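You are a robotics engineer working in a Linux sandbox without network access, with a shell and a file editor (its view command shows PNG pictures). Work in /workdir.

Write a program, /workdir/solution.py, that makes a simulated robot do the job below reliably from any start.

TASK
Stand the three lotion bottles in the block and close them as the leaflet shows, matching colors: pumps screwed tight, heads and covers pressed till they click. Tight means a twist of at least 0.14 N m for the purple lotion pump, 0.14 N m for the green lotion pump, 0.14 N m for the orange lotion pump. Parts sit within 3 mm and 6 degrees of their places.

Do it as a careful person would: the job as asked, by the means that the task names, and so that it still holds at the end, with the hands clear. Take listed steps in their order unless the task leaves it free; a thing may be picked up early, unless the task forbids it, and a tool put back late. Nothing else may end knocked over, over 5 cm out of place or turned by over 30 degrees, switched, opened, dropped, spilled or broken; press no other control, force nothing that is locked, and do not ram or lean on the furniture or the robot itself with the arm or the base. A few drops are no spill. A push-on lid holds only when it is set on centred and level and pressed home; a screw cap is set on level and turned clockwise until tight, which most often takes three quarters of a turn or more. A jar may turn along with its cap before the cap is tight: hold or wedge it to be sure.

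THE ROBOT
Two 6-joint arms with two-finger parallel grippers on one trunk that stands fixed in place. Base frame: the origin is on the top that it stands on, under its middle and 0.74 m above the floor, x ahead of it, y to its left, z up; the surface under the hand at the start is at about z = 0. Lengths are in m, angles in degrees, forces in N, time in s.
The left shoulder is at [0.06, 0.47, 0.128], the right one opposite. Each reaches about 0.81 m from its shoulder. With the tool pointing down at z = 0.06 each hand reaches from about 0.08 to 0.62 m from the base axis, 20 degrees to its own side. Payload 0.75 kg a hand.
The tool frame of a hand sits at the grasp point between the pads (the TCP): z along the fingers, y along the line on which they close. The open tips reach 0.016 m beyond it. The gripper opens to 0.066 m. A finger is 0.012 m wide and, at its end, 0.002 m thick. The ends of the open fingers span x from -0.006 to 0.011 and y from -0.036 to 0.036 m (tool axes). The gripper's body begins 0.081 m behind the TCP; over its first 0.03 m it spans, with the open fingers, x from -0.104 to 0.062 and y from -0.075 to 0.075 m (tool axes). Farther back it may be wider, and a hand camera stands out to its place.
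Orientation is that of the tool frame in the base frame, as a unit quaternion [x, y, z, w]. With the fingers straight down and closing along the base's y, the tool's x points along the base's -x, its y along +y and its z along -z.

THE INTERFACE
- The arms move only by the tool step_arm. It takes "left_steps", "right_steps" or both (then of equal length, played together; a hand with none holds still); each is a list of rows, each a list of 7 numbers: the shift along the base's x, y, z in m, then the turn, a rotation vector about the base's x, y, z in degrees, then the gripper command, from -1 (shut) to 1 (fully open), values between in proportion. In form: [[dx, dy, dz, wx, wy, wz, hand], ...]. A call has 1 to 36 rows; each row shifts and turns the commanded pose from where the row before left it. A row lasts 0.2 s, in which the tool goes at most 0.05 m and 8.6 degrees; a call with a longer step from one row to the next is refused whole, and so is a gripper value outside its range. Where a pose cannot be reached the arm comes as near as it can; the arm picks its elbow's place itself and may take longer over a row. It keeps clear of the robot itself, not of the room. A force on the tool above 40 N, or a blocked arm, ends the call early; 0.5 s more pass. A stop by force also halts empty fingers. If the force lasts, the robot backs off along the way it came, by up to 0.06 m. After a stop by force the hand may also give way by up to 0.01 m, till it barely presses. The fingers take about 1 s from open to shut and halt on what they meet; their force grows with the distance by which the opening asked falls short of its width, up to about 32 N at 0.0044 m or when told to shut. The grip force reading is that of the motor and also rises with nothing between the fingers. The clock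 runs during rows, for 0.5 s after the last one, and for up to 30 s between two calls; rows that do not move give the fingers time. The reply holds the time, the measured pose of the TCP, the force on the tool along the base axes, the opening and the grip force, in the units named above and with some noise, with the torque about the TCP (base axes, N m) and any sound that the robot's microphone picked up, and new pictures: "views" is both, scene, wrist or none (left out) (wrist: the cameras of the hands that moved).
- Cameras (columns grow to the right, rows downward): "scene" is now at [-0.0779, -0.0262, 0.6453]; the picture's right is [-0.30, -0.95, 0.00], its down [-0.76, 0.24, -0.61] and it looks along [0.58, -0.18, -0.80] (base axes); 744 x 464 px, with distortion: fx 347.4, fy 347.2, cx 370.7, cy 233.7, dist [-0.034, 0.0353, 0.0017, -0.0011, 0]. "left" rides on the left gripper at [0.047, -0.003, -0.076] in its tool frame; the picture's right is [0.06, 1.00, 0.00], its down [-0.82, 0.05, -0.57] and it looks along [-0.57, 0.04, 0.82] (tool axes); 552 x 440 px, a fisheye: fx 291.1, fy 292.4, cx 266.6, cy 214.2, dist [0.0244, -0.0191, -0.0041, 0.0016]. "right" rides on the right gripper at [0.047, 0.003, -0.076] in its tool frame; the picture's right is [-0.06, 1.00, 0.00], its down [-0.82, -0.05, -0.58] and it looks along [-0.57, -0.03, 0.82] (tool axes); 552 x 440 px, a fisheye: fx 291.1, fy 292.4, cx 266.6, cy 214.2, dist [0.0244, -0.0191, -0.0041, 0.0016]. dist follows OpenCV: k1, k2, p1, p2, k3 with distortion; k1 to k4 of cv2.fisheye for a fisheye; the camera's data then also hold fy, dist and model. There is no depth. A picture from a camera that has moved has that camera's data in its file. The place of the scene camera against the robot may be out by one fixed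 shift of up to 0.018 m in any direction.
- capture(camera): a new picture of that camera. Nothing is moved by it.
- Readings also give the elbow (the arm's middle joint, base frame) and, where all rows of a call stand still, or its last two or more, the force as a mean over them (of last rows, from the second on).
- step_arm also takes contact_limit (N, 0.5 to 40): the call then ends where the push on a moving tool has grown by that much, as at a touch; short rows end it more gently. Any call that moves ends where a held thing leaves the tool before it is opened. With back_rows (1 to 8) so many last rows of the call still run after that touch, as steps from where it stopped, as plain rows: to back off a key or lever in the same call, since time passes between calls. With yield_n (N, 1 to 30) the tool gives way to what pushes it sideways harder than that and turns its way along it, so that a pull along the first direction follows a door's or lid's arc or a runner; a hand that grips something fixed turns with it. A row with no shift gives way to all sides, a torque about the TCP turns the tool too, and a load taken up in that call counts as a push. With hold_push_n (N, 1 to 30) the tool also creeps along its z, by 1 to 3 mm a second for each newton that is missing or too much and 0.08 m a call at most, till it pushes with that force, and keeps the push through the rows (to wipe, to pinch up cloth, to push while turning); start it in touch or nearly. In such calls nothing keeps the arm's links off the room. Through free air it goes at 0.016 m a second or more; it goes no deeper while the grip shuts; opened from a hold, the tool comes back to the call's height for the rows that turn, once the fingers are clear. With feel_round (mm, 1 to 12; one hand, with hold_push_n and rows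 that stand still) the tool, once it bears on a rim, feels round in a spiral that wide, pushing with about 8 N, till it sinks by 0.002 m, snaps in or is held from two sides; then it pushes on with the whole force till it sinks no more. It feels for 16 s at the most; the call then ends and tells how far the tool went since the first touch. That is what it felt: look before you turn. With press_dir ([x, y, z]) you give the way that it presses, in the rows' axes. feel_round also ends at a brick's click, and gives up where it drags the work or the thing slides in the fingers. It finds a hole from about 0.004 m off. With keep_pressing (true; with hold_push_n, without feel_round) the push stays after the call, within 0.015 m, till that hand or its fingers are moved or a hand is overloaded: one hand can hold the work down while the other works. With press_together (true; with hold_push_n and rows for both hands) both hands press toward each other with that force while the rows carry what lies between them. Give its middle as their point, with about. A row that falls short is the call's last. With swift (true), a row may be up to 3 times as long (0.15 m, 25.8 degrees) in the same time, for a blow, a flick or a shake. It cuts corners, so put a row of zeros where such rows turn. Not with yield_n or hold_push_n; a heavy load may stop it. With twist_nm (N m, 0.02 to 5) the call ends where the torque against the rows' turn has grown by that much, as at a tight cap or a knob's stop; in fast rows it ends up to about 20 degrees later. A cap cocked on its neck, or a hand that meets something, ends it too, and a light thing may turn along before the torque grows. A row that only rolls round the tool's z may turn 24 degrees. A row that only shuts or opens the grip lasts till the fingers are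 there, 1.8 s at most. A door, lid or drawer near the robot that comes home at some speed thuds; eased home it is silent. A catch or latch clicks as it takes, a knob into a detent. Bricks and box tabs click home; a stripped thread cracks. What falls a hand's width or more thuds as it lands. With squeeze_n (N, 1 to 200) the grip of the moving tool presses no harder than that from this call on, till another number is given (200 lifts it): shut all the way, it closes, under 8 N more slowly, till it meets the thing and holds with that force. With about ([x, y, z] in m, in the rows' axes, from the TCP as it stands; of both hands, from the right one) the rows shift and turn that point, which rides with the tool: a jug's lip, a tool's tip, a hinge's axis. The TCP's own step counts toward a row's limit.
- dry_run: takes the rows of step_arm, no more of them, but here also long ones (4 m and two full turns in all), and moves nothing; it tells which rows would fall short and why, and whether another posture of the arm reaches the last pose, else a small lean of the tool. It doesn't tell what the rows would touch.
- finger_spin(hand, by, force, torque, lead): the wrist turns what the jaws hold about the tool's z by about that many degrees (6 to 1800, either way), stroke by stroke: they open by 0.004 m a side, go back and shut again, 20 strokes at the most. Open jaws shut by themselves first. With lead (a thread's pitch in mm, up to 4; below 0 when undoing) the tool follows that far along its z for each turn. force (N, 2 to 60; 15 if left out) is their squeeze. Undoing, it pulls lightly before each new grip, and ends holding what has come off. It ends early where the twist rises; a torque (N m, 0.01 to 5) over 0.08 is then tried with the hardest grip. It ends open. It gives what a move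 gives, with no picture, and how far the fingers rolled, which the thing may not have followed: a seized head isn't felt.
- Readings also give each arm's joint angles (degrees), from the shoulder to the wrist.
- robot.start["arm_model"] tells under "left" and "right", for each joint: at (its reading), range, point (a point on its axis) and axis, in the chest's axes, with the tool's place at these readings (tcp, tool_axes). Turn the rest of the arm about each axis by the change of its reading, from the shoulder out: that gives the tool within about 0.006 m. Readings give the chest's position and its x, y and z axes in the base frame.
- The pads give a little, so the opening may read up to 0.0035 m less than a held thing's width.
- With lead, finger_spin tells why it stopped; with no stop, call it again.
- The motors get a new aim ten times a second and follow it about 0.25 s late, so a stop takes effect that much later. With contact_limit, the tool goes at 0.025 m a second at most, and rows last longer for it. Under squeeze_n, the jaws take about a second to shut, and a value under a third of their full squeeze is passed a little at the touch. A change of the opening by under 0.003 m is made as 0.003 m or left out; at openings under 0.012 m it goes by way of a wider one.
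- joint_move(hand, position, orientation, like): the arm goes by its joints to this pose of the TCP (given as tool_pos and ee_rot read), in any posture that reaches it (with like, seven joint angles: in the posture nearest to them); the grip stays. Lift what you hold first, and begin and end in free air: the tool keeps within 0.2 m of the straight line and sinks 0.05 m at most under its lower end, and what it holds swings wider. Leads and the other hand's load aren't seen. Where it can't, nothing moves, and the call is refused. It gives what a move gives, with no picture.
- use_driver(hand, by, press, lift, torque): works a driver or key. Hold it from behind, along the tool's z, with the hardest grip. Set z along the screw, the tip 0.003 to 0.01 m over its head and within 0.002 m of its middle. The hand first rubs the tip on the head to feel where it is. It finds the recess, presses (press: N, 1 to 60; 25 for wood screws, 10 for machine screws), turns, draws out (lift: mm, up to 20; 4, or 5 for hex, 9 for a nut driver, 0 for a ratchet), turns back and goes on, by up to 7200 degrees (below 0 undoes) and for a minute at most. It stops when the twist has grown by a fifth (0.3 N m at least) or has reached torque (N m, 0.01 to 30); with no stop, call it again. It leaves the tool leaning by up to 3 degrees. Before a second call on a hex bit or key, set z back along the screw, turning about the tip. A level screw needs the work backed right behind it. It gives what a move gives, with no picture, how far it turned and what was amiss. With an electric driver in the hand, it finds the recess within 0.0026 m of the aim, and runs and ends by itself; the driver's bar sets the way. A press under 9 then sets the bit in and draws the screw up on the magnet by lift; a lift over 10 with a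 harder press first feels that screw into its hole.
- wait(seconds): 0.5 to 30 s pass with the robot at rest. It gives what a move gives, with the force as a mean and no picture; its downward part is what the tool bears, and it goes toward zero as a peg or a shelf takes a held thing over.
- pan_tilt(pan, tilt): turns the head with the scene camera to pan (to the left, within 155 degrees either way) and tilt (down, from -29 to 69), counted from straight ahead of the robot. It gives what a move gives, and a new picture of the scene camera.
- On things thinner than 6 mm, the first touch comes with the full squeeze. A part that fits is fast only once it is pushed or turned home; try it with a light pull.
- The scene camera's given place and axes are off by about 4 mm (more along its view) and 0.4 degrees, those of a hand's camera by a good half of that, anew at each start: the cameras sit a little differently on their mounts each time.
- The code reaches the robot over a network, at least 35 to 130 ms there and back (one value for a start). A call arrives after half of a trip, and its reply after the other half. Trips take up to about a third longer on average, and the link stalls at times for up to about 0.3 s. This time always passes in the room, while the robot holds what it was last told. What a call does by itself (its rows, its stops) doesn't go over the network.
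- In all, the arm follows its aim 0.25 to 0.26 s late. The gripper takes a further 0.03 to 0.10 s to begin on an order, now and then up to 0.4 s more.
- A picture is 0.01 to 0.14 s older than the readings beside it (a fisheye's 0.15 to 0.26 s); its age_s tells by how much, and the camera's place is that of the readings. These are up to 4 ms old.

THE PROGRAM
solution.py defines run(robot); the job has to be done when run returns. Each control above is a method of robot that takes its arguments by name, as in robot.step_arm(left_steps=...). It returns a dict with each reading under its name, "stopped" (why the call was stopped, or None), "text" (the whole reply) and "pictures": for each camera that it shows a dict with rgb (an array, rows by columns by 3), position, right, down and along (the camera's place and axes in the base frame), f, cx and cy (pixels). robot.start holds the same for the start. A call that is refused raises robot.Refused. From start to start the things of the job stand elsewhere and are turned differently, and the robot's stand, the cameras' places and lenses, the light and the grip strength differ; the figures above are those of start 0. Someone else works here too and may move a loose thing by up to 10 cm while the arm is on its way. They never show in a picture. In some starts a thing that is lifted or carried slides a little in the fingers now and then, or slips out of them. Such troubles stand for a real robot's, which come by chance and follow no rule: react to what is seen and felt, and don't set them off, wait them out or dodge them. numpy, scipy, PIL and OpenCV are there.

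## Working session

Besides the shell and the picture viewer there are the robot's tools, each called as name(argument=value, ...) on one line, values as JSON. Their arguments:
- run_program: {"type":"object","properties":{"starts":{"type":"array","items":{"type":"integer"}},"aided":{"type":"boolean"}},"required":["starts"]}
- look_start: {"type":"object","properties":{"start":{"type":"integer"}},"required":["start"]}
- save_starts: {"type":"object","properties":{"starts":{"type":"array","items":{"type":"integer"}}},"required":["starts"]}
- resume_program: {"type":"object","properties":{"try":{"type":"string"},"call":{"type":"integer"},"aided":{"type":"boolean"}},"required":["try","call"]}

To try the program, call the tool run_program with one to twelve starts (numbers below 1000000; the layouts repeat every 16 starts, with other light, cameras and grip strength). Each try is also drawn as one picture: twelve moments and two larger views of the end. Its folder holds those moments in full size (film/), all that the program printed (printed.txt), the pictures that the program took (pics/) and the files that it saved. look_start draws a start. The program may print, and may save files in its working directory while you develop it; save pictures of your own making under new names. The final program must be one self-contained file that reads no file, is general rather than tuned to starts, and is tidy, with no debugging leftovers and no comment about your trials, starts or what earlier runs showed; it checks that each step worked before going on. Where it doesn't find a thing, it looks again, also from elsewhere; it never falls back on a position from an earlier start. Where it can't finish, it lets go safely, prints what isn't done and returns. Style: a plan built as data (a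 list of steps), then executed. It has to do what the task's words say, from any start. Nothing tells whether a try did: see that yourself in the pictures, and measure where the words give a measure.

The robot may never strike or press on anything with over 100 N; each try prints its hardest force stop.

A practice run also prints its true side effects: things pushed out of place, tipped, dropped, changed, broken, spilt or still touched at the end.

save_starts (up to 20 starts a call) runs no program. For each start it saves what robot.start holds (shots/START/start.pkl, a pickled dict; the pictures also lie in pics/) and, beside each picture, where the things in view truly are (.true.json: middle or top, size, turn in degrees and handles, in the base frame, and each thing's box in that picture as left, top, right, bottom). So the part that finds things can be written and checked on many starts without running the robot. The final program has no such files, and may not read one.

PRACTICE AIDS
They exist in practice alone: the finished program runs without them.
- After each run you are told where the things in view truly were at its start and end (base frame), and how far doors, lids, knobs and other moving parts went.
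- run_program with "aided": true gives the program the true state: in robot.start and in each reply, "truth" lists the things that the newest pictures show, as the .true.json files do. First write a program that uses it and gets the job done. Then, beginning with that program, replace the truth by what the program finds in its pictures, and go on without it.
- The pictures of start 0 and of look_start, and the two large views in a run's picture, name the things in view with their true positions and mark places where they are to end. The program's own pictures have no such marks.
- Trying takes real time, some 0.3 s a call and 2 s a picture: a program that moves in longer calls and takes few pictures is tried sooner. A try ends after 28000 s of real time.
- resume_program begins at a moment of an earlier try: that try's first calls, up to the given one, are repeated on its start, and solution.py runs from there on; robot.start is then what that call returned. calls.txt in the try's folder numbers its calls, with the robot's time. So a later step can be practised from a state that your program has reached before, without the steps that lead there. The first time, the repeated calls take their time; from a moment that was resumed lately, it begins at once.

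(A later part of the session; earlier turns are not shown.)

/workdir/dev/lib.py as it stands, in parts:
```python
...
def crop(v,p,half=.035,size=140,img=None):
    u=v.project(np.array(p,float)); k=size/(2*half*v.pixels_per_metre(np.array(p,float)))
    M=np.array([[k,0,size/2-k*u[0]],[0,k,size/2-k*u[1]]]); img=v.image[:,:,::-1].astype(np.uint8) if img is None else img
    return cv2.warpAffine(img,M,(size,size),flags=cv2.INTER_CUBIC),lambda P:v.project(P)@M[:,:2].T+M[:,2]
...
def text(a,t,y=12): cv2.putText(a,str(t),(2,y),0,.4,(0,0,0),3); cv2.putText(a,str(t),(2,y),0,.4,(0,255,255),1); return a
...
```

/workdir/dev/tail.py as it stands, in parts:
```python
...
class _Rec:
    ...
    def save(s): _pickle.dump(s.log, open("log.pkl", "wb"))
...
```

run_program(starts=[142,143,144,145,146,147,149,152,155,156,157,158])

```text
start 142: the program ran to its end; ended at 1465 s after 571 calls; force stops 0; side effects: none; picture: runs/034_start142/film.png
truly, at the start (base frame, m): capping block middle [0.346, 0.09, 0.027], turned -90.0 degrees; purple lotion bottle middle [0.317, 0.269, 0.053], turned 176.0 degrees; green lotion bottle middle [0.2, 0.322, 0.053], turned -30.0 degrees; orange lotion bottle middle [0.446, 0.278, 0.053], turned -118.0 degrees; purple lotion pump middle [0.171, -0.184, 0.016], turned -153.0 degrees; purple pump head middle [0.261, 0.054, 0.019], turned -120.0 degrees; purple pump cover middle [0.425, -0.219, 0.027], turned 56.0 degrees; green lotion pump middle [0.464, -0.122, 0.025], turned 140.0 degrees; green pump head middle [0.15, 0.203, 0.009], turned 80.0 degrees; green pump cover middle [0.342, -0.216, 0.028], turned -54.0 degrees; orange lotion pump middle [0.447, -0.048, 0.025], turned 120.0 degrees; orange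 pump head middle [0.153, 0.001, 0.009], turned -49.0 degrees; orange pump cover middle [0.168, -0.271, 0.018], turned -139.0 degrees; pump rack middle [0.336, -0.11, 0.043], turned -90.0 degrees; white prep board middle [0.326, 0.09, 0.005], turned -90.0 degrees; capping leaflet middle [0.593, 0.09, 0.133], turned -90.0 degrees
truly, at the end (base frame, m): capping block middle [0.347, 0.09, 0.027], turned -90.0 degrees; purple lotion bottle middle [0.355, 0.174, 0.063], turned -90.0 degrees; green lotion bottle middle [0.355, 0.089, 0.063], turned -91.0 degrees; orange lotion bottle middle [0.355, 0.005, 0.063], turned -90.0 degrees; purple lotion pump middle [0.355, 0.174, 0.081], turned 58.0 degrees; purple pump cover middle [0.355, 0.174, 0.127], turned 116.0 degrees; green lotion pump middle [0.355, 0.089, 0.081], turned -145.0 degrees; green pump cover middle [0.355, 0.089, 0.127], turned -73.0 degrees; orange lotion pump middle [0.355, 0.005, 0.081], turned 23.0 degrees; orange pump cover middle [0.355, 0.005, 0.127], turned 120.0 degrees; guest towel middle [0.296, -0.403, 0.019], its own corners [[0.24, -0.294, 0.003], [0.224, -0.432, 0.019], [0.186, -0.512, 0.007], [0.314, -0.306, 0.05]], 33% lying open; pump rack middle [0.337, -0.11, 0.043], turned -90.0 degrees; white prep board middle [0.326, 0.09, 0.005], turned -90.0 degrees
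All three bottles are closed.

start 143: the program ran to its end; ended at 1630 s after 635 calls; force stops 0; side effects: none; picture: runs/034_start143/film.png
truly, at the start (base frame, m): capping block middle [0.35, 0.121, 0.027], turned -73.0 degrees; purple lotion bottle middle [0.336, 0.305, 0.053], turned -90.0 degrees; green lotion bottle middle [0.17, 0.302, 0.053], turned -159.0 degrees; orange lotion bottle middle [0.407, 0.309, 0.053], turned 24.0 degrees; purple lotion pump middle [0.179, -0.159, 0.025], turned 160.0 degrees; purple pump head middle [0.147, -0.027, 0.009], turned 134.0 degrees; purple pump cover middle [0.471, -0.185, 0.027], turned 55.0 degrees; green lotion pump middle [0.417, -0.062, 0.025], turned 177.0 degrees; green pump head middle [0.18, 0.212, 0.019], turned -39.0 degrees; green pump cover middle [0.371, -0.194, 0.027], turned -84.0 degrees; orange lotion pump middle [0.309, -0.069, 0.025], turned -136.0 degrees; orange pump head middle [0.278, 0.284, 0.019], turned -8.0 degrees; orange pump cover middle [0.245, -0.235, 0.028], turned -94.0 degrees; pump rack middle [0.336, -0.11, 0.043], turned -90.0 degrees; white prep board middle [0.326, 0.09, 0.005], turned -90.0 degrees; capping leaflet middle [0.602, 0.105, 0.133], turned -90.0 degrees
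truly, at the end (base frame, m): capping block middle [0.35, 0.121, 0.027], turned -73.0 degrees; purple lotion bottle middle [0.334, 0.204, 0.063], turned -74.0 degrees; green lotion bottle middle [0.358, 0.123, 0.063], turned -73.0 degrees; orange lotion bottle middle [0.383, 0.041, 0.063], turned -73.0 degrees; purple lotion pump middle [0.334, 0.204, 0.081], turned 42.0 degrees; purple pump cover middle [0.334, 0.204, 0.127], turned 85.0 degrees; green lotion pump middle [0.358, 0.123, 0.081], turned 94.0 degrees; green pump cover middle [0.358, 0.123, 0.127], turned -159.0 degrees; orange lotion pump middle [0.383, 0.041, 0.081], turned 27.0 degrees; orange pump cover middle [0.383, 0.041, 0.127], turned -132.0 degrees; guest towel middle [0.296, -0.403, 0.019], its own corners [[0.24, -0.294, 0.003], [0.224, -0.432, 0.019], [0.186, -0.512, 0.007], [0.314, -0.306, 0.05]], 33% lying open; pump rack middle [0.336, -0.11, 0.043], turned -90.0 degrees; white prep board middle [0.326, 0.09, 0.005], turned -90.0 degrees
All three bottles are closed.

start 144: the program ran to its end; ended at 1450 s after 564 calls; force stops 0; side effects: none; picture: runs/034_start144/film.png
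truly, at the start (base frame, m): capping block middle [0.346, -0.01, 0.027], turned -90.0 degrees; purple lotion bottle middle [0.354, 0.173, 0.053], turned 0.0 degrees; green lotion bottle middle [0.25, 0.14, 0.053], turned 153.0 degrees; orange lotion bottle middle [0.455, 0.184, 0.053], turned 101.0 degrees; purple lotion pump middle [0.166, -0.206, 0.025], turned -126.0 degrees; purple pump head middle [0.206, -0.121, 0.019], turned 6.0 degrees; purple pump cover middle [0.508, -0.349, 0.015], turned -123.0 degrees; green lotion pump middle [0.429, -0.111, 0.025], turned -112.0 degrees; green pump head middle [0.187, 0.158, 0.019], turned 15.0 degrees; green pump cover middle [0.34, -0.339, 0.028], turned -132.0 degrees; orange lotion pump middle [0.336, -0.21, 0.066], turned -90.0 degrees; orange pump head middle [0.26, -0.088, 0.019], turned 154.0 degrees; orange pump cover middle [0.076, -0.173, 0.018], turned -45.0 degrees; pump rack middle [0.336, -0.21, 0.043], turned -90.0 degrees; white prep board middle [0.326, -0.01, 0.005], turned -90.0 degrees; capping leaflet middle [0.599, -0.013, 0.133], turned -89.0 degrees
truly, at the end (base frame, m): capping block middle [0.347, -0.01, 0.027], turned -90.0 degrees; purple lotion bottle middle [0.355, 0.074, 0.063], turned -90.0 degrees; green lotion bottle middle [0.355, -0.01, 0.063], turned -90.0 degrees; orange lotion bottle middle [0.355, -0.094, 0.063], turned -90.0 degrees; purple lotion pump middle [0.355, 0.074, 0.081], turned -96.0 degrees; purple pump cover middle [0.355, 0.074, 0.127], turned 20.0 degrees; green lotion pump middle [0.355, -0.01, 0.081], turned -14.0 degrees; green pump cover middle [0.355, -0.01, 0.127], turned -116.0 degrees; orange lotion pump middle [0.355, -0.094, 0.081], turned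 98.0 degrees; orange pump cover middle [0.355, -0.094, 0.127], turned -63.0 degrees; guest towel middle [0.296, -0.503, 0.019], its own corners [[0.24, -0.393, 0.003], [0.224, -0.532, 0.019], [0.186, -0.612, 0.007], [0.315, -0.406, 0.05]], 33% lying open; pump rack middle [0.337, -0.21, 0.043], turned -90.0 degrees
All three bottles are closed.

start 145: the program ran to its end; ended at 1492 s after 586 calls; force stops 0; side effects: none; picture: runs/034_start145/film.png
truly, at the start (base frame, m): capping block middle [0.386, 0.106, 0.027], turned 97.0 degrees; purple lotion bottle middle [0.336, 0.305, 0.053], turned -90.0 degrees; green lotion bottle middle [0.226, 0.277, 0.053], turned 169.0 degrees; orange lotion bottle middle [0.426, 0.281, 0.053], turned 176.0 degrees; purple lotion pump middle [0.186, -0.121, 0.025], turned -166.0 degrees; purple pump head middle [0.226, 0.048, 0.019], turned -74.0 degrees; purple pump cover middle [0.448, -0.234, 0.027], turned -9.0 degrees; green lotion pump middle [0.421, -0.11, 0.066], turned -90.0 degrees; green pump head middle [0.156, 0.278, 0.009], turned -64.0 degrees; green pump cover middle [0.339, -0.215, 0.028], turned 136.0 degrees; orange lotion pump middle [0.344, -0.078, 0.025], turned 166.0 degrees; orange pump head middle [0.268, 0.068, 0.019], turned 25.0 degrees; orange pump cover middle [0.259, -0.219, 0.028], turned 90.0 degrees; pump rack middle [0.336, -0.11, 0.043], turned -90.0 degrees; white prep board middle [0.326, 0.09, 0.005], turned -90.0 degrees; capping leaflet middle [0.596, 0.055, 0.133], turned -90.0 degrees
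truly, at the end (base frame, m): capping block middle [0.387, 0.106, 0.027], turned 97.0 degrees; purple lotion bottle middle [0.389, 0.02, 0.063], turned 97.0 degrees; green lotion bottle middle [0.379, 0.104, 0.063], turned 97.0 degrees; orange lotion bottle middle [0.369, 0.189, 0.063], turned 97.0 degrees; purple lotion pump middle [0.389, 0.02, 0.081], turned -2.0 degrees; purple pump cover middle [0.389, 0.02, 0.127], turned 8.0 degrees; green lotion pump middle [0.379, 0.104, 0.081], turned 0.0 degrees; green pump cover middle [0.379, 0.104, 0.127], turned 47.0 degrees; orange lotion pump middle [0.369, 0.189, 0.081], turned 166.0 degrees; orange pump cover middle [0.369, 0.189, 0.127], turned 157.0 degrees; guest towel middle [0.296, -0.403, 0.019], its own corners [[0.24, -0.294, 0.003], [0.224, -0.432, 0.019], [0.186, -0.512, 0.007], [0.314, -0.306, 0.05]], 33% lying open; pump rack middle [0.336, -0.11, 0.043], turned -90.0 degrees; white prep board middle [0.326, 0.09, 0.005], turned -90.0 degrees
All three bottles are closed.

start 146: the program ran to its end; ended at 1783 s after 662 calls; force stops 0; side effects: none; picture: runs/034_start146/film.png
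truly, at the start (base frame, m): capping block middle [0.346, 0.09, 0.027], turned -90.0 degrees; purple lotion bottle middle [0.437, 0.162, 0.053], turned 11.0 degrees; green lotion bottle middle [0.237, 0.251, 0.053], turned 85.0 degrees; orange lotion bottle middle [0.455, 0.08, 0.053], turned -86.0 degrees; purple lotion pump middle [0.171, -0.166, 0.016], turned -177.0 degrees; purple pump head middle [0.175, -0.002, 0.019], turned -76.0 degrees; purple pump cover middle [0.39, -0.225, 0.027], turned 161.0 degrees; green lotion pump middle [0.412, -0.085, 0.028], turned 172.0 degrees; green pump head middle [0.145, 0.3, 0.009], turned -87.0 degrees; green pump cover middle [0.303, -0.234, 0.028], turned 138.0 degrees; orange lotion pump middle [0.336, -0.11, 0.066], turned -90.0 degrees; orange pump head middle [0.169, -0.045, 0.019], turned -135.0 degrees; orange pump cover middle [0.163, -0.301, 0.018], turned -83.0 degrees; pump rack middle [0.336, -0.11, 0.043], turned -90.0 degrees; white prep board middle [0.326, 0.09, 0.005], turned -90.0 degrees; guest towel middle [0.296, -0.403, 0.019], its own corners [[0.24, -0.294, 0.003], [0.224, -0.432, 0.019], [0.186, -0.512, 0.007], [0.314, -0.306, 0.05]], 33% lying open
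truly, at the end (base frame, m): capping block middle [0.347, 0.09, 0.027], turned -90.0 degrees; purple lotion bottle middle [0.355, 0.174, 0.063], turned -90.0 degrees; green lotion bottle middle [0.355, 0.09, 0.063], turned -90.0 degrees; orange lotion bottle middle [0.355, 0.006, 0.063], turned -90.0 degrees; purple lotion pump middle [0.355, 0.174, 0.081], turned 54.0 degrees; purple pump cover middle [0.355, 0.174, 0.127], turned -87.0 degrees; green lotion pump middle [0.355, 0.09, 0.081], turned 76.0 degrees; green pump cover middle [0.356, 0.09, 0.127], turned -164.0 degrees; orange lotion pump middle [0.355, 0.006, 0.081], turned 18.0 degrees; orange pump cover middle [0.355, 0.006, 0.127], turned 51.0 degrees; guest towel middle [0.296, -0.403, 0.019], its own corners [[0.24, -0.294, 0.003], [0.224, -0.432, 0.019], [0.186, -0.512, 0.007], [0.314, -0.306, 0.05]], 33% lying open; pump rack middle [0.337, -0.11, 0.043], turned -90.0 degrees; white prep board middle [0.326, 0.09, 0.005], turned -90.0 degrees
Looking again: the purple cover is not where it should be.
All three bottles are closed.

start 147: the program ran to its end; ended at 1545 s after 604 calls; force stops 0; side effects: none; picture: runs/034_start147/film.png
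truly, at the start (base frame, m): capping block middle [0.346, 0.14, 0.027], turned -90.0 degrees; purple lotion bottle middle [0.451, 0.33, 0.053], turned 24.0 degrees; green lotion bottle middle [0.1, 0.315, 0.021], turned 38.0 degrees; orange lotion bottle middle [0.451, 0.012, 0.053], turned -85.0 degrees; purple lotion pump middle [0.138, -0.053, 0.016], turned -89.0 degrees; purple pump head middle [0.273, 0.038, 0.019], turned -95.0 degrees; purple pump cover middle [0.378, -0.162, 0.027], turned -5.0 degrees; green lotion pump middle [0.436, 0.092, 0.025], turned 167.0 degrees; green pump head middle [0.137, 0.271, 0.009], turned -174.0 degrees; green pump cover middle [0.307, -0.184, 0.028], turned -32.0 degrees; orange lotion pump middle [0.432, 0.17, 0.025], turned -179.0 degrees; orange pump head middle [0.172, 0.016, 0.019], turned -12.0 degrees; orange pump cover middle [0.222, -0.182, 0.028], turned -136.0 degrees; pump rack middle [0.336, -0.06, 0.043], turned -90.0 degrees; white prep board middle [0.326, 0.14, 0.005], turned -90.0 degrees; guest towel middle [0.296, -0.353, 0.019], its own corners [[0.24, -0.243, 0.003], [0.224, -0.382, 0.019], [0.186, -0.462, 0.007], [0.315, -0.256, 0.05]], 33% lying open
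truly, at the end (base frame, m): capping block middle [0.347, 0.14, 0.027], turned -90.0 degrees; purple lotion bottle middle [0.355, 0.224, 0.063], turned -90.0 degrees; green lotion bottle middle [0.355, 0.139, 0.063], turned -90.0 degrees; orange lotion bottle middle [0.355, 0.054, 0.063], turned -90.0 degrees; purple lotion pump middle [0.355, 0.224, 0.081], turned -151.0 degrees; purple pump cover middle [0.355, 0.224, 0.127], turned 62.0 degrees; green lotion pump middle [0.355, 0.139, 0.081], turned -116.0 degrees; green pump cover middle [0.355, 0.139, 0.127], turned -104.0 degrees; orange lotion pump middle [0.355, 0.054, 0.081], turned -5.0 degrees; orange pump cover middle [0.355, 0.054, 0.127], turned -106.0 degrees; guest towel middle [0.296, -0.353, 0.019], its own corners [[0.24, -0.243, 0.003], [0.224, -0.382, 0.019], [0.186, -0.462, 0.007], [0.315, -0.256, 0.05]], 33% lying open; white prep board middle [0.326, 0.14, 0.005], turned -90.0 degrees; pump rack middle [0.336, -0.06, 0.043], turned -90.0 degrees
All three bottles are closed.

start 149: the program ran to its end; ended at 1712 s after 663 calls; force stops 0; side effects: none; picture: runs/034_start149/film.png
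truly, at the start (base frame, m): capping block middle [0.346, 0.09, 0.027], turned -90.0 degrees; purple lotion bottle middle [0.441, 0.15, 0.053], turned -173.0 degrees; green lotion bottle middle [0.251, 0.305, 0.053], turned -90.0 degrees; orange lotion bottle middle [0.45, 0.302, 0.053], turned 127.0 degrees; purple lotion pump middle [0.225, -0.274, 0.015], turned -97.0 degrees; purple pump head middle [0.22, 0.141, 0.019], turned -21.0 degrees; purple pump cover middle [0.451, -0.271, 0.015], turned -176.0 degrees; green lotion pump middle [0.443, 0.207, 0.025], turned -146.0 degrees; green pump head middle [0.186, 0.276, 0.019], turned -33.0 degrees; green pump cover middle [0.371, -0.181, 0.027], turned -59.0 degrees; orange lotion pump middle [0.43, 0.029, 0.025], turned -136.0 degrees; orange pump head middle [0.253, 0.026, 0.019], turned 141.0 degrees; orange pump cover middle [0.179, -0.142, 0.028], turned 145.0 degrees; pump rack middle [0.336, -0.11, 0.043], turned -90.0 degrees; white prep board middle [0.326, 0.09, 0.005], turned -90.0 degrees; capping leaflet middle [0.599, 0.112, 0.133], turned -91.0 degrees
truly, at the end (base frame, m): capping block middle [0.346, 0.089, 0.027], turned -90.0 degrees; purple lotion bottle middle [0.355, 0.174, 0.063], turned -90.0 degrees; green lotion bottle middle [0.355, 0.09, 0.063], turned -90.0 degrees; orange lotion bottle middle [0.355, 0.004, 0.063], turned -90.0 degrees; purple lotion pump middle [0.355, 0.174, 0.081], turned 130.0 degrees; purple pump cover middle [0.355, 0.174, 0.127], turned -61.0 degrees; green lotion pump middle [0.355, 0.09, 0.081], turned 31.0 degrees; green pump cover middle [0.355, 0.09, 0.127], turned -67.0 degrees; orange lotion pump middle [0.355, 0.004, 0.081], turned -21.0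 degrees; orange pump cover middle [0.355, 0.004, 0.127], turned 133.0 degrees; guest towel middle [0.295, -0.401, 0.019], its own corners [[0.236, -0.29, 0.003], [0.224, -0.432, 0.018], [0.186, -0.512, 0.007], [0.31, -0.305, 0.044]], 34% lying open; pump rack middle [0.337, -0.11, 0.043], turned -90.0 degrees; white prep board middle [0.326, 0.09, 0.005], turned -90.0 degrees
Looking again: the purple head does not sit right.
All three bottles are closed.

start 152: the program ran to its end; ended at 1657 s after 650 calls; force stops 0; side effects: none; picture: runs/034_start152/film.png
truly, at the start (base frame, m): capping block middle [0.346, 0.09, 0.027], turned -90.0 degrees; purple lotion bottle middle [0.455, 0.192, 0.053], turned -22.0 degrees; green lotion bottle middle [0.107, 0.226, 0.021], turned 40.0 degrees; orange lotion bottle middle [0.414, 0.291, 0.053], turned 38.0 degrees; purple lotion pump middle [0.214, -0.25, 0.016], turned 31.0 degrees; purple pump head middle [0.264, 0.001, 0.019], turned 37.0 degrees; purple pump cover middle [0.328, -0.27, 0.015], turned 1.0 degrees; green lotion pump middle [0.314, -0.075, 0.025], turned 133.0 degrees; green pump head middle [0.141, 0.205, 0.009], turned -75.0 degrees; green pump cover middle [0.519, -0.206, 0.015], turned -97.0 degrees; orange lotion pump middle [0.421, 0.017, 0.025], turned -179.0 degrees; orange pump head middle [0.249, -0.044, 0.019], turned 34.0 degrees; orange pump cover middle [0.186, -0.071, 0.028], turned 52.0 degrees; pump rack middle [0.336, -0.11, 0.043], turned -90.0 degrees; white prep board middle [0.326, 0.09, 0.005], turned -90.0 degrees; capping leaflet middle [0.602, 0.099, 0.133], turned -90.0 degrees
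truly, at the end (base frame, m): capping block middle [0.347, 0.09, 0.027], turned -90.0 degrees; purple lotion bottle middle [0.355, 0.174, 0.063], turned -90.0 degrees; green lotion bottle middle [0.354, 0.09, 0.063], turned -90.0 degrees; orange lotion bottle middle [0.355, 0.005, 0.063], turned -89.0 degrees; purple lotion pump middle [0.355, 0.174, 0.081], turned -124.0 degrees; purple pump cover middle [0.355, 0.174, 0.127], turned -151.0 degrees; green lotion pump middle [0.354, 0.09, 0.081], turned 68.0 degrees; green pump cover middle [0.355, 0.09, 0.127], turned -14.0 degrees; orange lotion pump middle [0.355, 0.005, 0.081], turned 15.0 degrees; orange pump cover middle [0.355, 0.005, 0.127], turned 71.0 degrees; guest towel middle [0.295, -0.4, 0.018], its own corners [[0.244, -0.292, 0.003], [0.221, -0.428, 0.018], [0.182, -0.505, 0.007], [0.317, -0.303, 0.038]], 33% lying open; pump rack middle [0.336, -0.11, 0.043], turned -90.0 degrees; white prep board middle [0.326, 0.09, 0.005], turned -90.0 degrees
All three bottles are closed.

start 155: the program ran to its end; ended at 2064 s after 774 calls; force stops 0; side effects: none; picture: runs/034_start155/film.png
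truly, at the start (base frame, m): capping block middle [0.369, 0.077, 0.027], turned -88.0 degrees; purple lotion bottle middle [0.319, 0.266, 0.053], turned 31.0 degrees; green lotion bottle middle [0.174, 0.311, 0.053], turned -132.0 degrees; orange lotion bottle middle [0.446, 0.296, 0.053], turned 147.0 degrees; purple lotion pump middle [0.183, -0.067, 0.025], turned -173.0 degrees; purple pump head middle [0.136, 0.004, 0.009], turned 135.0 degrees; purple pump cover middle [0.463, -0.27, 0.015], turned -2.0 degrees; green lotion pump middle [0.458, -0.092, 0.025], turned 173.0 degrees; green pump head middle [0.233, 0.251, 0.019], turned -50.0 degrees; green pump cover middle [0.298, -0.232, 0.028], turned 19.0 degrees; orange lotion pump middle [0.336, -0.11, 0.066], turned -90.0 degrees; orange pump head middle [0.276, 0.084, 0.019], turned 4.0 degrees; orange pump cover middle [0.127, -0.173, 0.016], turned -91.0 degrees; pump rack middle [0.336, -0.11, 0.043], turned -90.0 degrees; white prep board middle [0.326, 0.09, 0.005], turned -90.0 degrees; capping leaflet middle [0.593, 0.09, 0.133], turned -90.0 degrees
truly, at the end (base frame, m): capping block middle [0.37, 0.077, 0.027], turned -87.0 degrees; purple lotion bottle middle [0.374, 0.162, 0.063], turned -86.0 degrees; green lotion bottle middle [0.378, 0.077, 0.063], turned -88.0 degrees; orange lotion bottle middle [0.382, -0.007, 0.063], turned -87.0 degrees; purple lotion pump middle [0.374, 0.162, 0.081], turned -142.0 degrees; purple pump cover middle [0.374, 0.162, 0.127], turned -125.0 degrees; green lotion pump middle [0.378, 0.077, 0.081], turned 84.0 degrees; green pump cover middle [0.379, 0.077, 0.127], turned -11.0 degrees; orange lotion pump middle [0.382, -0.007, 0.081], turned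 36.0 degrees; orange pump cover middle [0.382, -0.007, 0.127], turned -115.0 degrees; guest towel middle [0.296, -0.403, 0.019], its own corners [[0.24, -0.294, 0.003], [0.224, -0.432, 0.019], [0.186, -0.512, 0.007], [0.314, -0.306, 0.05]], 33% lying open; pump rack middle [0.339, -0.112, 0.043], turned -90.0 degrees; white prep board middle [0.326, 0.09, 0.005], turned -90.0 degrees
Looking again: the purple pump does not go in.
Looking again: the purple pump was not found.
All three bottles are closed.

start 156: the program ran to its end; ended at 1628 s after 626 calls; force stops 0; side effects: none; picture: runs/034_start156/film.png
truly, at the start (base frame, m): capping block middle [0.346, -0.01, 0.027], turned -90.0 degrees; purple lotion bottle middle [0.454, 0.03, 0.053], turned -7.0 degrees; green lotion bottle middle [0.174, 0.163, 0.053], turned -149.0 degrees; orange lotion bottle middle [0.374, 0.21, 0.053], turned 175.0 degrees; purple lotion pump middle [0.158, -0.335, 0.029], turned -160.0 degrees; purple pump head middle [0.262, -0.111, 0.019], turned 14.0 degrees; purple pump cover middle [0.4, -0.33, 0.027], turned -99.0 degrees; green lotion pump middle [0.444, -0.124, 0.025], turned 111.0 degrees; green pump head middle [0.154, 0.234, 0.009], turned 94.0 degrees; green pump cover middle [0.467, -0.318, 0.027], turned -164.0 degrees; orange lotion pump middle [0.354, -0.155, 0.025], turned 87.0 degrees; orange pump head middle [0.272, 0.058, 0.019], turned -12.0 degrees; orange pump cover middle [0.181, -0.262, 0.028], turned 105.0 degrees; white prep board middle [0.326, -0.01, 0.005], turned -90.0 degrees; pump rack middle [0.336, -0.21, 0.043], turned -90.0 degrees; capping leaflet middle [0.595, -0.015, 0.133], turned -90.0 degrees
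truly, at the end (base frame, m): capping block middle [0.347, -0.01, 0.027], turned -90.0 degrees; purple lotion bottle middle [0.355, 0.075, 0.063], turned -90.0 degrees; green lotion bottle middle [0.355, -0.01, 0.063], turned -90.0 degrees; orange lotion bottle middle [0.355, -0.094, 0.063], turned -90.0 degrees; purple lotion pump middle [0.355, 0.075, 0.081], turned 168.0 degrees; purple pump cover middle [0.355, 0.075, 0.127], turned -21.0 degrees; green lotion pump middle [0.355, -0.01, 0.081], turned -150.0 degrees; green pump cover middle [0.355, -0.01, 0.127], turned -125.0 degrees; orange lotion pump middle [0.355, -0.094, 0.081], turned -82.0 degrees; orange pump cover middle [0.355, -0.094, 0.127], turned 99.0 degrees; guest towel middle [0.296, -0.503, 0.019], its own corners [[0.24, -0.393, 0.003], [0.224, -0.532, 0.019], [0.186, -0.612, 0.007], [0.315, -0.406, 0.05]], 33% lying open; pump rack middle [0.337, -0.21, 0.043], turned -90.0 degrees
All three bottles are closed.

start 157: the program ran to its end; ended at 1672 s after 609 calls; force stops 0; side effects: none; picture: runs/034_start157/film.png
truly, at the start (base frame, m): capping block middle [0.316, 0.075, 0.027], turned -89.0 degrees; purple lotion bottle middle [0.433, 0.201, 0.053], turned 82.0 degrees; green lotion bottle middle [0.226, 0.248, 0.053], turned 79.0 degrees; orange lotion bottle middle [0.337, 0.264, 0.053], turned -160.0 degrees; purple lotion pump middle [0.168, -0.184, 0.025], turned -129.0 degrees; purple pump head middle [0.23, 0.074, 0.019], turned 78.0 degrees; purple pump cover middle [0.448, -0.219, 0.027], turned 76.0 degrees; green lotion pump middle [0.407, 0.057, 0.025], turned -169.0 degrees; green pump head middle [0.179, 0.324, 0.019], turned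 -148.0 degrees; green pump cover middle [0.311, -0.227, 0.028], turned -104.0 degrees; orange lotion pump middle [0.336, -0.11, 0.066], turned -90.0 degrees; orange pump head middle [0.195, -0.017, 0.019], turned 73.0 degrees; orange pump cover middle [0.177, -0.294, 0.018], turned 4.0 degrees; white prep board middle [0.326, 0.09, 0.005], turned -90.0 degrees; pump rack middle [0.336, -0.11, 0.043], turned -90.0 degrees; capping leaflet middle [0.593, 0.09, 0.133], turned -90.0 degrees
truly, at the end (base frame, m): capping block middle [0.317, 0.075, 0.027], turned -89.0 degrees; purple lotion bottle middle [0.324, 0.16, 0.063], turned -89.0 degrees; green lotion bottle middle [0.325, 0.075, 0.063], turned -89.0 degrees; orange lotion bottle middle [0.326, -0.009, 0.063], turned -89.0 degrees; purple lotion pump middle [0.324, 0.16, 0.081], turned 79.0 degrees; purple pump cover middle [0.324, 0.16, 0.127], turned 7.0 degrees; green lotion pump middle [0.325, 0.075, 0.081], turned 18.0 degrees; green pump cover middle [0.325, 0.075, 0.127], turned -127.0 degrees; orange lotion pump middle [0.326, -0.009, 0.081], turned 123.0 degrees; orange pump cover middle [0.326, -0.009, 0.127], turned -101.0 degrees; guest towel middle [0.296, -0.403, 0.019], its own corners [[0.24, -0.293, 0.003], [0.224, -0.432, 0.019], [0.186, -0.512, 0.007], [0.311, -0.305, 0.043]], 33% lying open; pump rack middle [0.336, -0.11, 0.043], turned -90.0 degrees; white prep board middle [0.326, 0.09, 0.005], turned -90.0 degrees
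Looking again: the green pump is not where it should be.
All three bottles are closed.

start 158: the program ran to its end; ended at 1651 s after 631 calls; force stops 0; side effects: none; picture: runs/034_start158/film.png
truly, at the start (base frame, m): capping block middle [0.346, 0.09, 0.027], turned -90.0 degrees; purple lotion bottle middle [0.317, 0.269, 0.053], turned 176.0 degrees; green lotion bottle middle [0.2, 0.322, 0.053], turned -30.0 degrees; orange lotion bottle middle [0.446, 0.278, 0.053], turned -118.0 degrees; purple lotion pump middle [0.171, -0.184, 0.016], turned -153.0 degrees; purple pump head middle [0.261, 0.054, 0.019], turned -120.0 degrees; purple pump cover middle [0.425, -0.219, 0.027], turned 56.0 degrees; green lotion pump middle [0.464, -0.122, 0.025], turned 140.0 degrees; green pump head middle [0.15, 0.203, 0.009], turned 80.0 degrees; green pump cover middle [0.342, -0.216, 0.028], turned -54.0 degrees; orange lotion pump middle [0.447, -0.048, 0.025], turned 120.0 degrees; orange pump head middle [0.153, 0.001, 0.009], turned -49.0 degrees; orange pump cover middle [0.169, -0.271, 0.018], turned -139.0 degrees; white prep board middle [0.326, 0.09, 0.005], turned -90.0 degrees; pump rack middle [0.336, -0.11, 0.043], turned -90.0 degrees; capping leaflet middle [0.593, 0.09, 0.133], turned -90.0 degrees
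truly, at the end (base frame, m): capping block middle [0.347, 0.09, 0.027], turned -90.0 degrees; purple lotion bottle middle [0.355, 0.174, 0.063], turned -90.0 degrees; green lotion bottle middle [0.355, 0.09, 0.063], turned -90.0 degrees; orange lotion bottle middle [0.355, 0.004, 0.063], turned -90.0 degrees; purple lotion pump middle [0.355, 0.174, 0.081], turned 40.0 degrees; purple pump cover middle [0.355, 0.174, 0.127], turned 119.0 degrees; green lotion pump middle [0.355, 0.09, 0.081], turned -156.0 degrees; green pump cover middle [0.355, 0.09, 0.127], turned -73.0 degrees; orange lotion pump middle [0.355, 0.004, 0.081], turned -39.0 degrees; orange pump cover middle [0.355, 0.004, 0.127], turned 135.0 degrees; guest towel middle [0.296, -0.403, 0.019], its own corners [[0.24, -0.293, 0.003], [0.224, -0.432, 0.019], [0.186, -0.512, 0.007], [0.315, -0.306, 0.05]], 33% lying open; pump rack middle [0.337, -0.11, 0.043], turned -90.0 degrees; white prep board middle [0.326, 0.09, 0.005], turned -90.0 degrees
All three bottles are closed.
```

```bash
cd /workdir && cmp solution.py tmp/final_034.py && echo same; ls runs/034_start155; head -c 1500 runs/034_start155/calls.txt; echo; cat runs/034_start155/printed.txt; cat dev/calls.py
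```

```text
same
calls.txt
film
film.png
pics
printed.txt
solution.py
1 1.2 s step_arm
2 4.5 s step_arm
3 7.9 s step_arm
4 9.1 s pan_tilt
5 19.8 s step_arm
6 23.1 s step_arm
7 24.1 s step_arm
8 28.0 s step_arm
9 29.0 s step_arm
10 31.9 s step_arm
11 32.8 s step_arm
12 35.5 s step_arm
13 36.4 s step_arm
14 44.1 s step_arm
15 45.1 s step_arm
16 50.4 s step_arm
17 51.3 s step_arm
18 58.6 s step_arm
19 59.6 s step_arm
20 64.0 s step_arm
21 65.0 s step_arm
22 68.5 s step_arm
23 69.5 s step_arm
24 72.1 s step_arm
25 73.1 s step_arm
26 77.8 s step_arm
27 82.2 s step_arm
28 85.5 s step_arm
29 86.5 s step_arm
30 90.4 s step_arm
31 91.4 s step_arm
32 94.1 s step_arm
33 95.0 s step_arm
34 97.7 s step_arm
35 98.6 s step_arm
36 106.3 s step_arm
37 107.3 s step_arm
38 112.5 s step_arm
39 113.6 s step_arm
40 120.9 s step_arm
41 121.8 s step_arm
42 126.3 s step_arm
43 127.3 s step_arm
44 130.8 s step_arm
45 131.7 s step_arm
46 134.4 s step_arm
47 135.4 s step_arm
48 140.1 s step_arm
49 144.4 s step_arm
50 178.2 s step_arm
51 179.1 s step_arm
52 185.2 s step_arm
53 186.2 s step_arm
54 192.4 s step_arm
55 198.1 s step_arm
56 199.1 s step_arm
57 234.8 s step_arm
58 240.2 s step_arm
59 241.2 s step_arm
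60 248.0 s step_arm
61 254.2 s step_arm
62 255.1 s step_arm
63 265.6 s step_arm
64 270.8 s step_arm
65 271.7 s step_arm
66 273.6 s step_arm
67 275.0 s step_arm
68 277.1 s step_arm
69 278.5 s step_arm
70 279.9 s step_arm
71 281.4 s step_arm
72 283.8 s step_arm
73 284.7 s step_arm
74 291.1 s step_arm
75 292.0 s step_arm
76 293.8 s step_arm
77 295.7 s step_arm
78 297.1
Looking again: the purple pump does not go in.
Looking again: the purple pump was not found.
All three bottles are closed.
import sys,pickle,numpy as np
run,a,b=sys.argv[1],int(sys.argv[2]),int(sys.argv[3])
log=pickle.load(open(f'/workdir/runs/{run}/log.pkl','rb'))
for i in range(a,min(b+1,len(log))):
    n,kw,r=log[i]
    h='left' if 'left_steps' in kw else 'right'
    s=np.array(kw.get(h+'_steps',[[0]*7]))
    o={k:v for k,v in kw.items() if 'steps' not in k}
    print(i,h[0],len(s),np.round(s[:,:3].sum(0)*1e3,1),np.round(s[:,3:6].sum(0),0),'g%.2f'%s[-1,6],o or '', 'z%.4f'%r[h+'_tool_pos'][2],'w%.1f gf%.0f'%(r[h+'_gripper_width']*1e3,r[h+'_gripper_force']),r.get(h+'_mean force',r[h+'_force']),r[h+'_torque'],r.get('heard') or '',(r['stopped'] or '')[:90], 'pic' if r['pictures'] else '')
```

View /workdir/runs/034_start155/film.png

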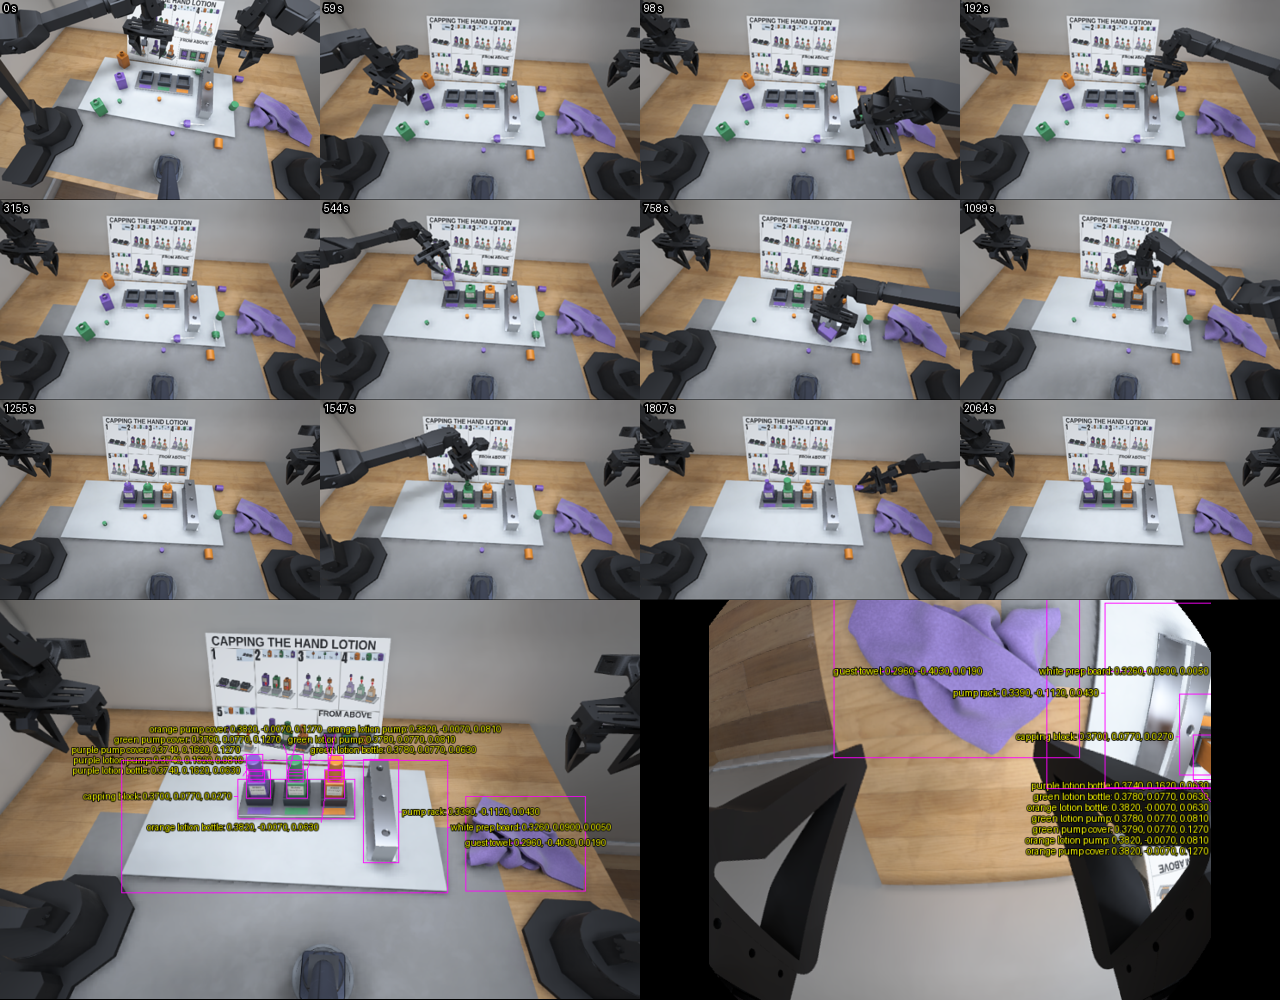

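```bash
cd /workdir && ls runs/034_start155/pics | grep png | wc -l; ls runs/034_start155/pics | grep png | tr '\n' ' ' | head -c 3500; echo; awk '$2>480 && $2<830' runs/034_start155/calls.txt | awk '{printf "%s:%s ", $1,$2}'; cat runs/034_start155/pics/$(ls runs/034_start155/pics | grep json | sed -n 50p)
```

```text
170
000_left.png 000_right.png 000_scene.png 005_scene.png 009_left.png 012_left.png 014_left.png 017_left.png 020_left.png 023_left.png 026_left.png 029_left.png 031_left.png 034_left.png 040_right.png 042_right.png 045_right.png 048_right.png 051_right.png 054_right.png 057_right.png 059_right.png 062_right.png 065_right.png 071_right.png 073_right.png 077_right.png 081_left.png 085_left.png 089_right.png 098_right.png 100_right.png 110_right.png 115_left.png 122_left.png 124_left.png 135_left.png 137_left.png 144_left.png 146_left.png 157_left.png 159_left.png 165_left.png 168_left.png 182_left.png 184_left.png 190_left.png 194_left.png 208_left.png 214_left.png 220_left.png 225_left.png 228_scene.png 231_left.png 233_left.png 235_left.png 237_left.png 239_left.png 241_left.png 244_left.png 246_left.png 248_left.png 251_right.png 253_right.png 256_right.png 258_right.png 260_right.png 263_right.png 265_right.png 268_right.png 270_right.png 275_right.png 278_right.png 281_left.png 283_left.png 291_left.png 294_left.png 307_left.png 311_right.png 317_right.png 319_right.png 329_right.png 332_left.png 345_left.png 355_left.png 365_left.png 375_right.png 382_right.png 384_right.png 397_right.png 399_right.png 410_right.png 422_right.png 432_right.png 444_right.png 454_right.png 463_right.png 474_right.png 492_scene.png 495_left.png 497_left.png 499_left.png 501_left.png 503_left.png 505_left.png 507_left.png 509_left.png 511_left.png 515_right.png 518_right.png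 520_right.png 522_right.png 524_right.png 526_right.png 528_right.png 530_right.png 532_right.png 534_right.png 538_left.png 549_left.png 559_left.png 568_left.png 578_left.png 584_left.png 586_left.png 597_left.png 614_right.png 623_right.png 625_right.png 637_right.png 658_left.png 664_left.png 666_left.png 677_left.png 680_right.png 688_right.png 690_right.png 703_right.png 719_right.png 726_right.png 729_right.png 737_right.png 740_left.png 747_left.png 749_left.png 763_left.png 766_right.png 775_right.png 777_right.png 786_right.png 788_scene.png 791_left.png 793_left.png 795_left.png 797_left.png 799_left.png 801_left.png 803_left.png 805_left.png 807_left.png 809_left.png 813_right.png 815_right.png 817_right.png 819_right.png 821_right.png 823_right.png 826_right.png 828_right.png 830_right.png 
145:486.6 146:487.8 147:489.1 148:491.9 149:492.9 150:499.7 151:500.6 152:502.6 153:504.7 154:506.1 155:507.7 156:510.0 157:511.0 158:516.4 159:521.0 160:521.9 161:523.8 162:527.1 163:528.5 164:529.9 165:531.2 166:532.6 167:534.3 168:539.2 169:540.3 170:544.1 171:550.5 172:556.4 173:557.5 174:559.4 175:562.2 176:563.6 177:566.7 178:568.5 179:569.4 180:571.4 181:574.4 182:575.7 183:578.9 184:579.9 185:586.5 186:590.1 187:591.6 188:594.0 189:594.9 190:597.4 191:603.6 192:604.7 193:606.2 194:609.5 195:610.5 196:614.2 197:615.1 198:617.8 199:618.8 200:621.7 201:622.7 202:629.6 203:630.5 204:636.0 205:637.0 206:644.9 207:645.9 208:649.6 209:650.5 210:653.4 211:654.4 212:662.1 213:665.4 214:666.4 215:669.9 216:670.8 217:673.5 218:674.5 219:683.3 220:684.3 221:690.0 222:690.9 223:695.4 224:699.6 225:700.5 226:705.2 227:706.2 228:710.3 229:711.2 230:713.9 231:714.9 232:719.6 233:723.9 234:758.1 235:759.0 236:764.0 237:768.5 238:769.5 239:777.6 240:781.9 241:782.9 242:789.4 243:790.4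 244:792.3 245:793.7 246:796.2 247:797.6 248:799.5 249:801.9 250:802.9 251:808.3 252:813.1 253:814.0 254:815.8 255:817.4 256:818.7 257:820.1 258:821.5 259:822.8 260:824.6 {"position": [0.3354, 0.1374, 0.2684], "right": [0.7031, -0.7062, 0.0835], "down": [-0.6191, -0.6658, -0.4165], "along": [0.3497, 0.2411, -0.9053], "f": 291.1, "cx": 266.6, "cy": 214.2, "fy": 292.4, "dist": [0.0244, -0.0191, -0.0041, 0.0016], "model": "fisheye", "age_s": 0.193}
```

```bash
cd /workdir && python3 -c "
from PIL import Image, ImageDraw
names='182_left 184_left 190_left 194_left 208_left 214_left 220_left 225_left 228_scene'.split()
im=Image.new('RGB',(552*3,440*3))
for i,n in enumerate(names):
    p=Image.open(f'runs/034_start155/pics/{n}.png').convert('RGB')
    if 'scene' in n: p=p.crop((100,20,652,460))
    ImageDraw.Draw(p).text((5,5),n,fill=(255,255,0))
    im.paste(p,(552*(i%3),440*(i//3)))
im.save('tmp/m1.png')
"
```

```text
(no output)
```

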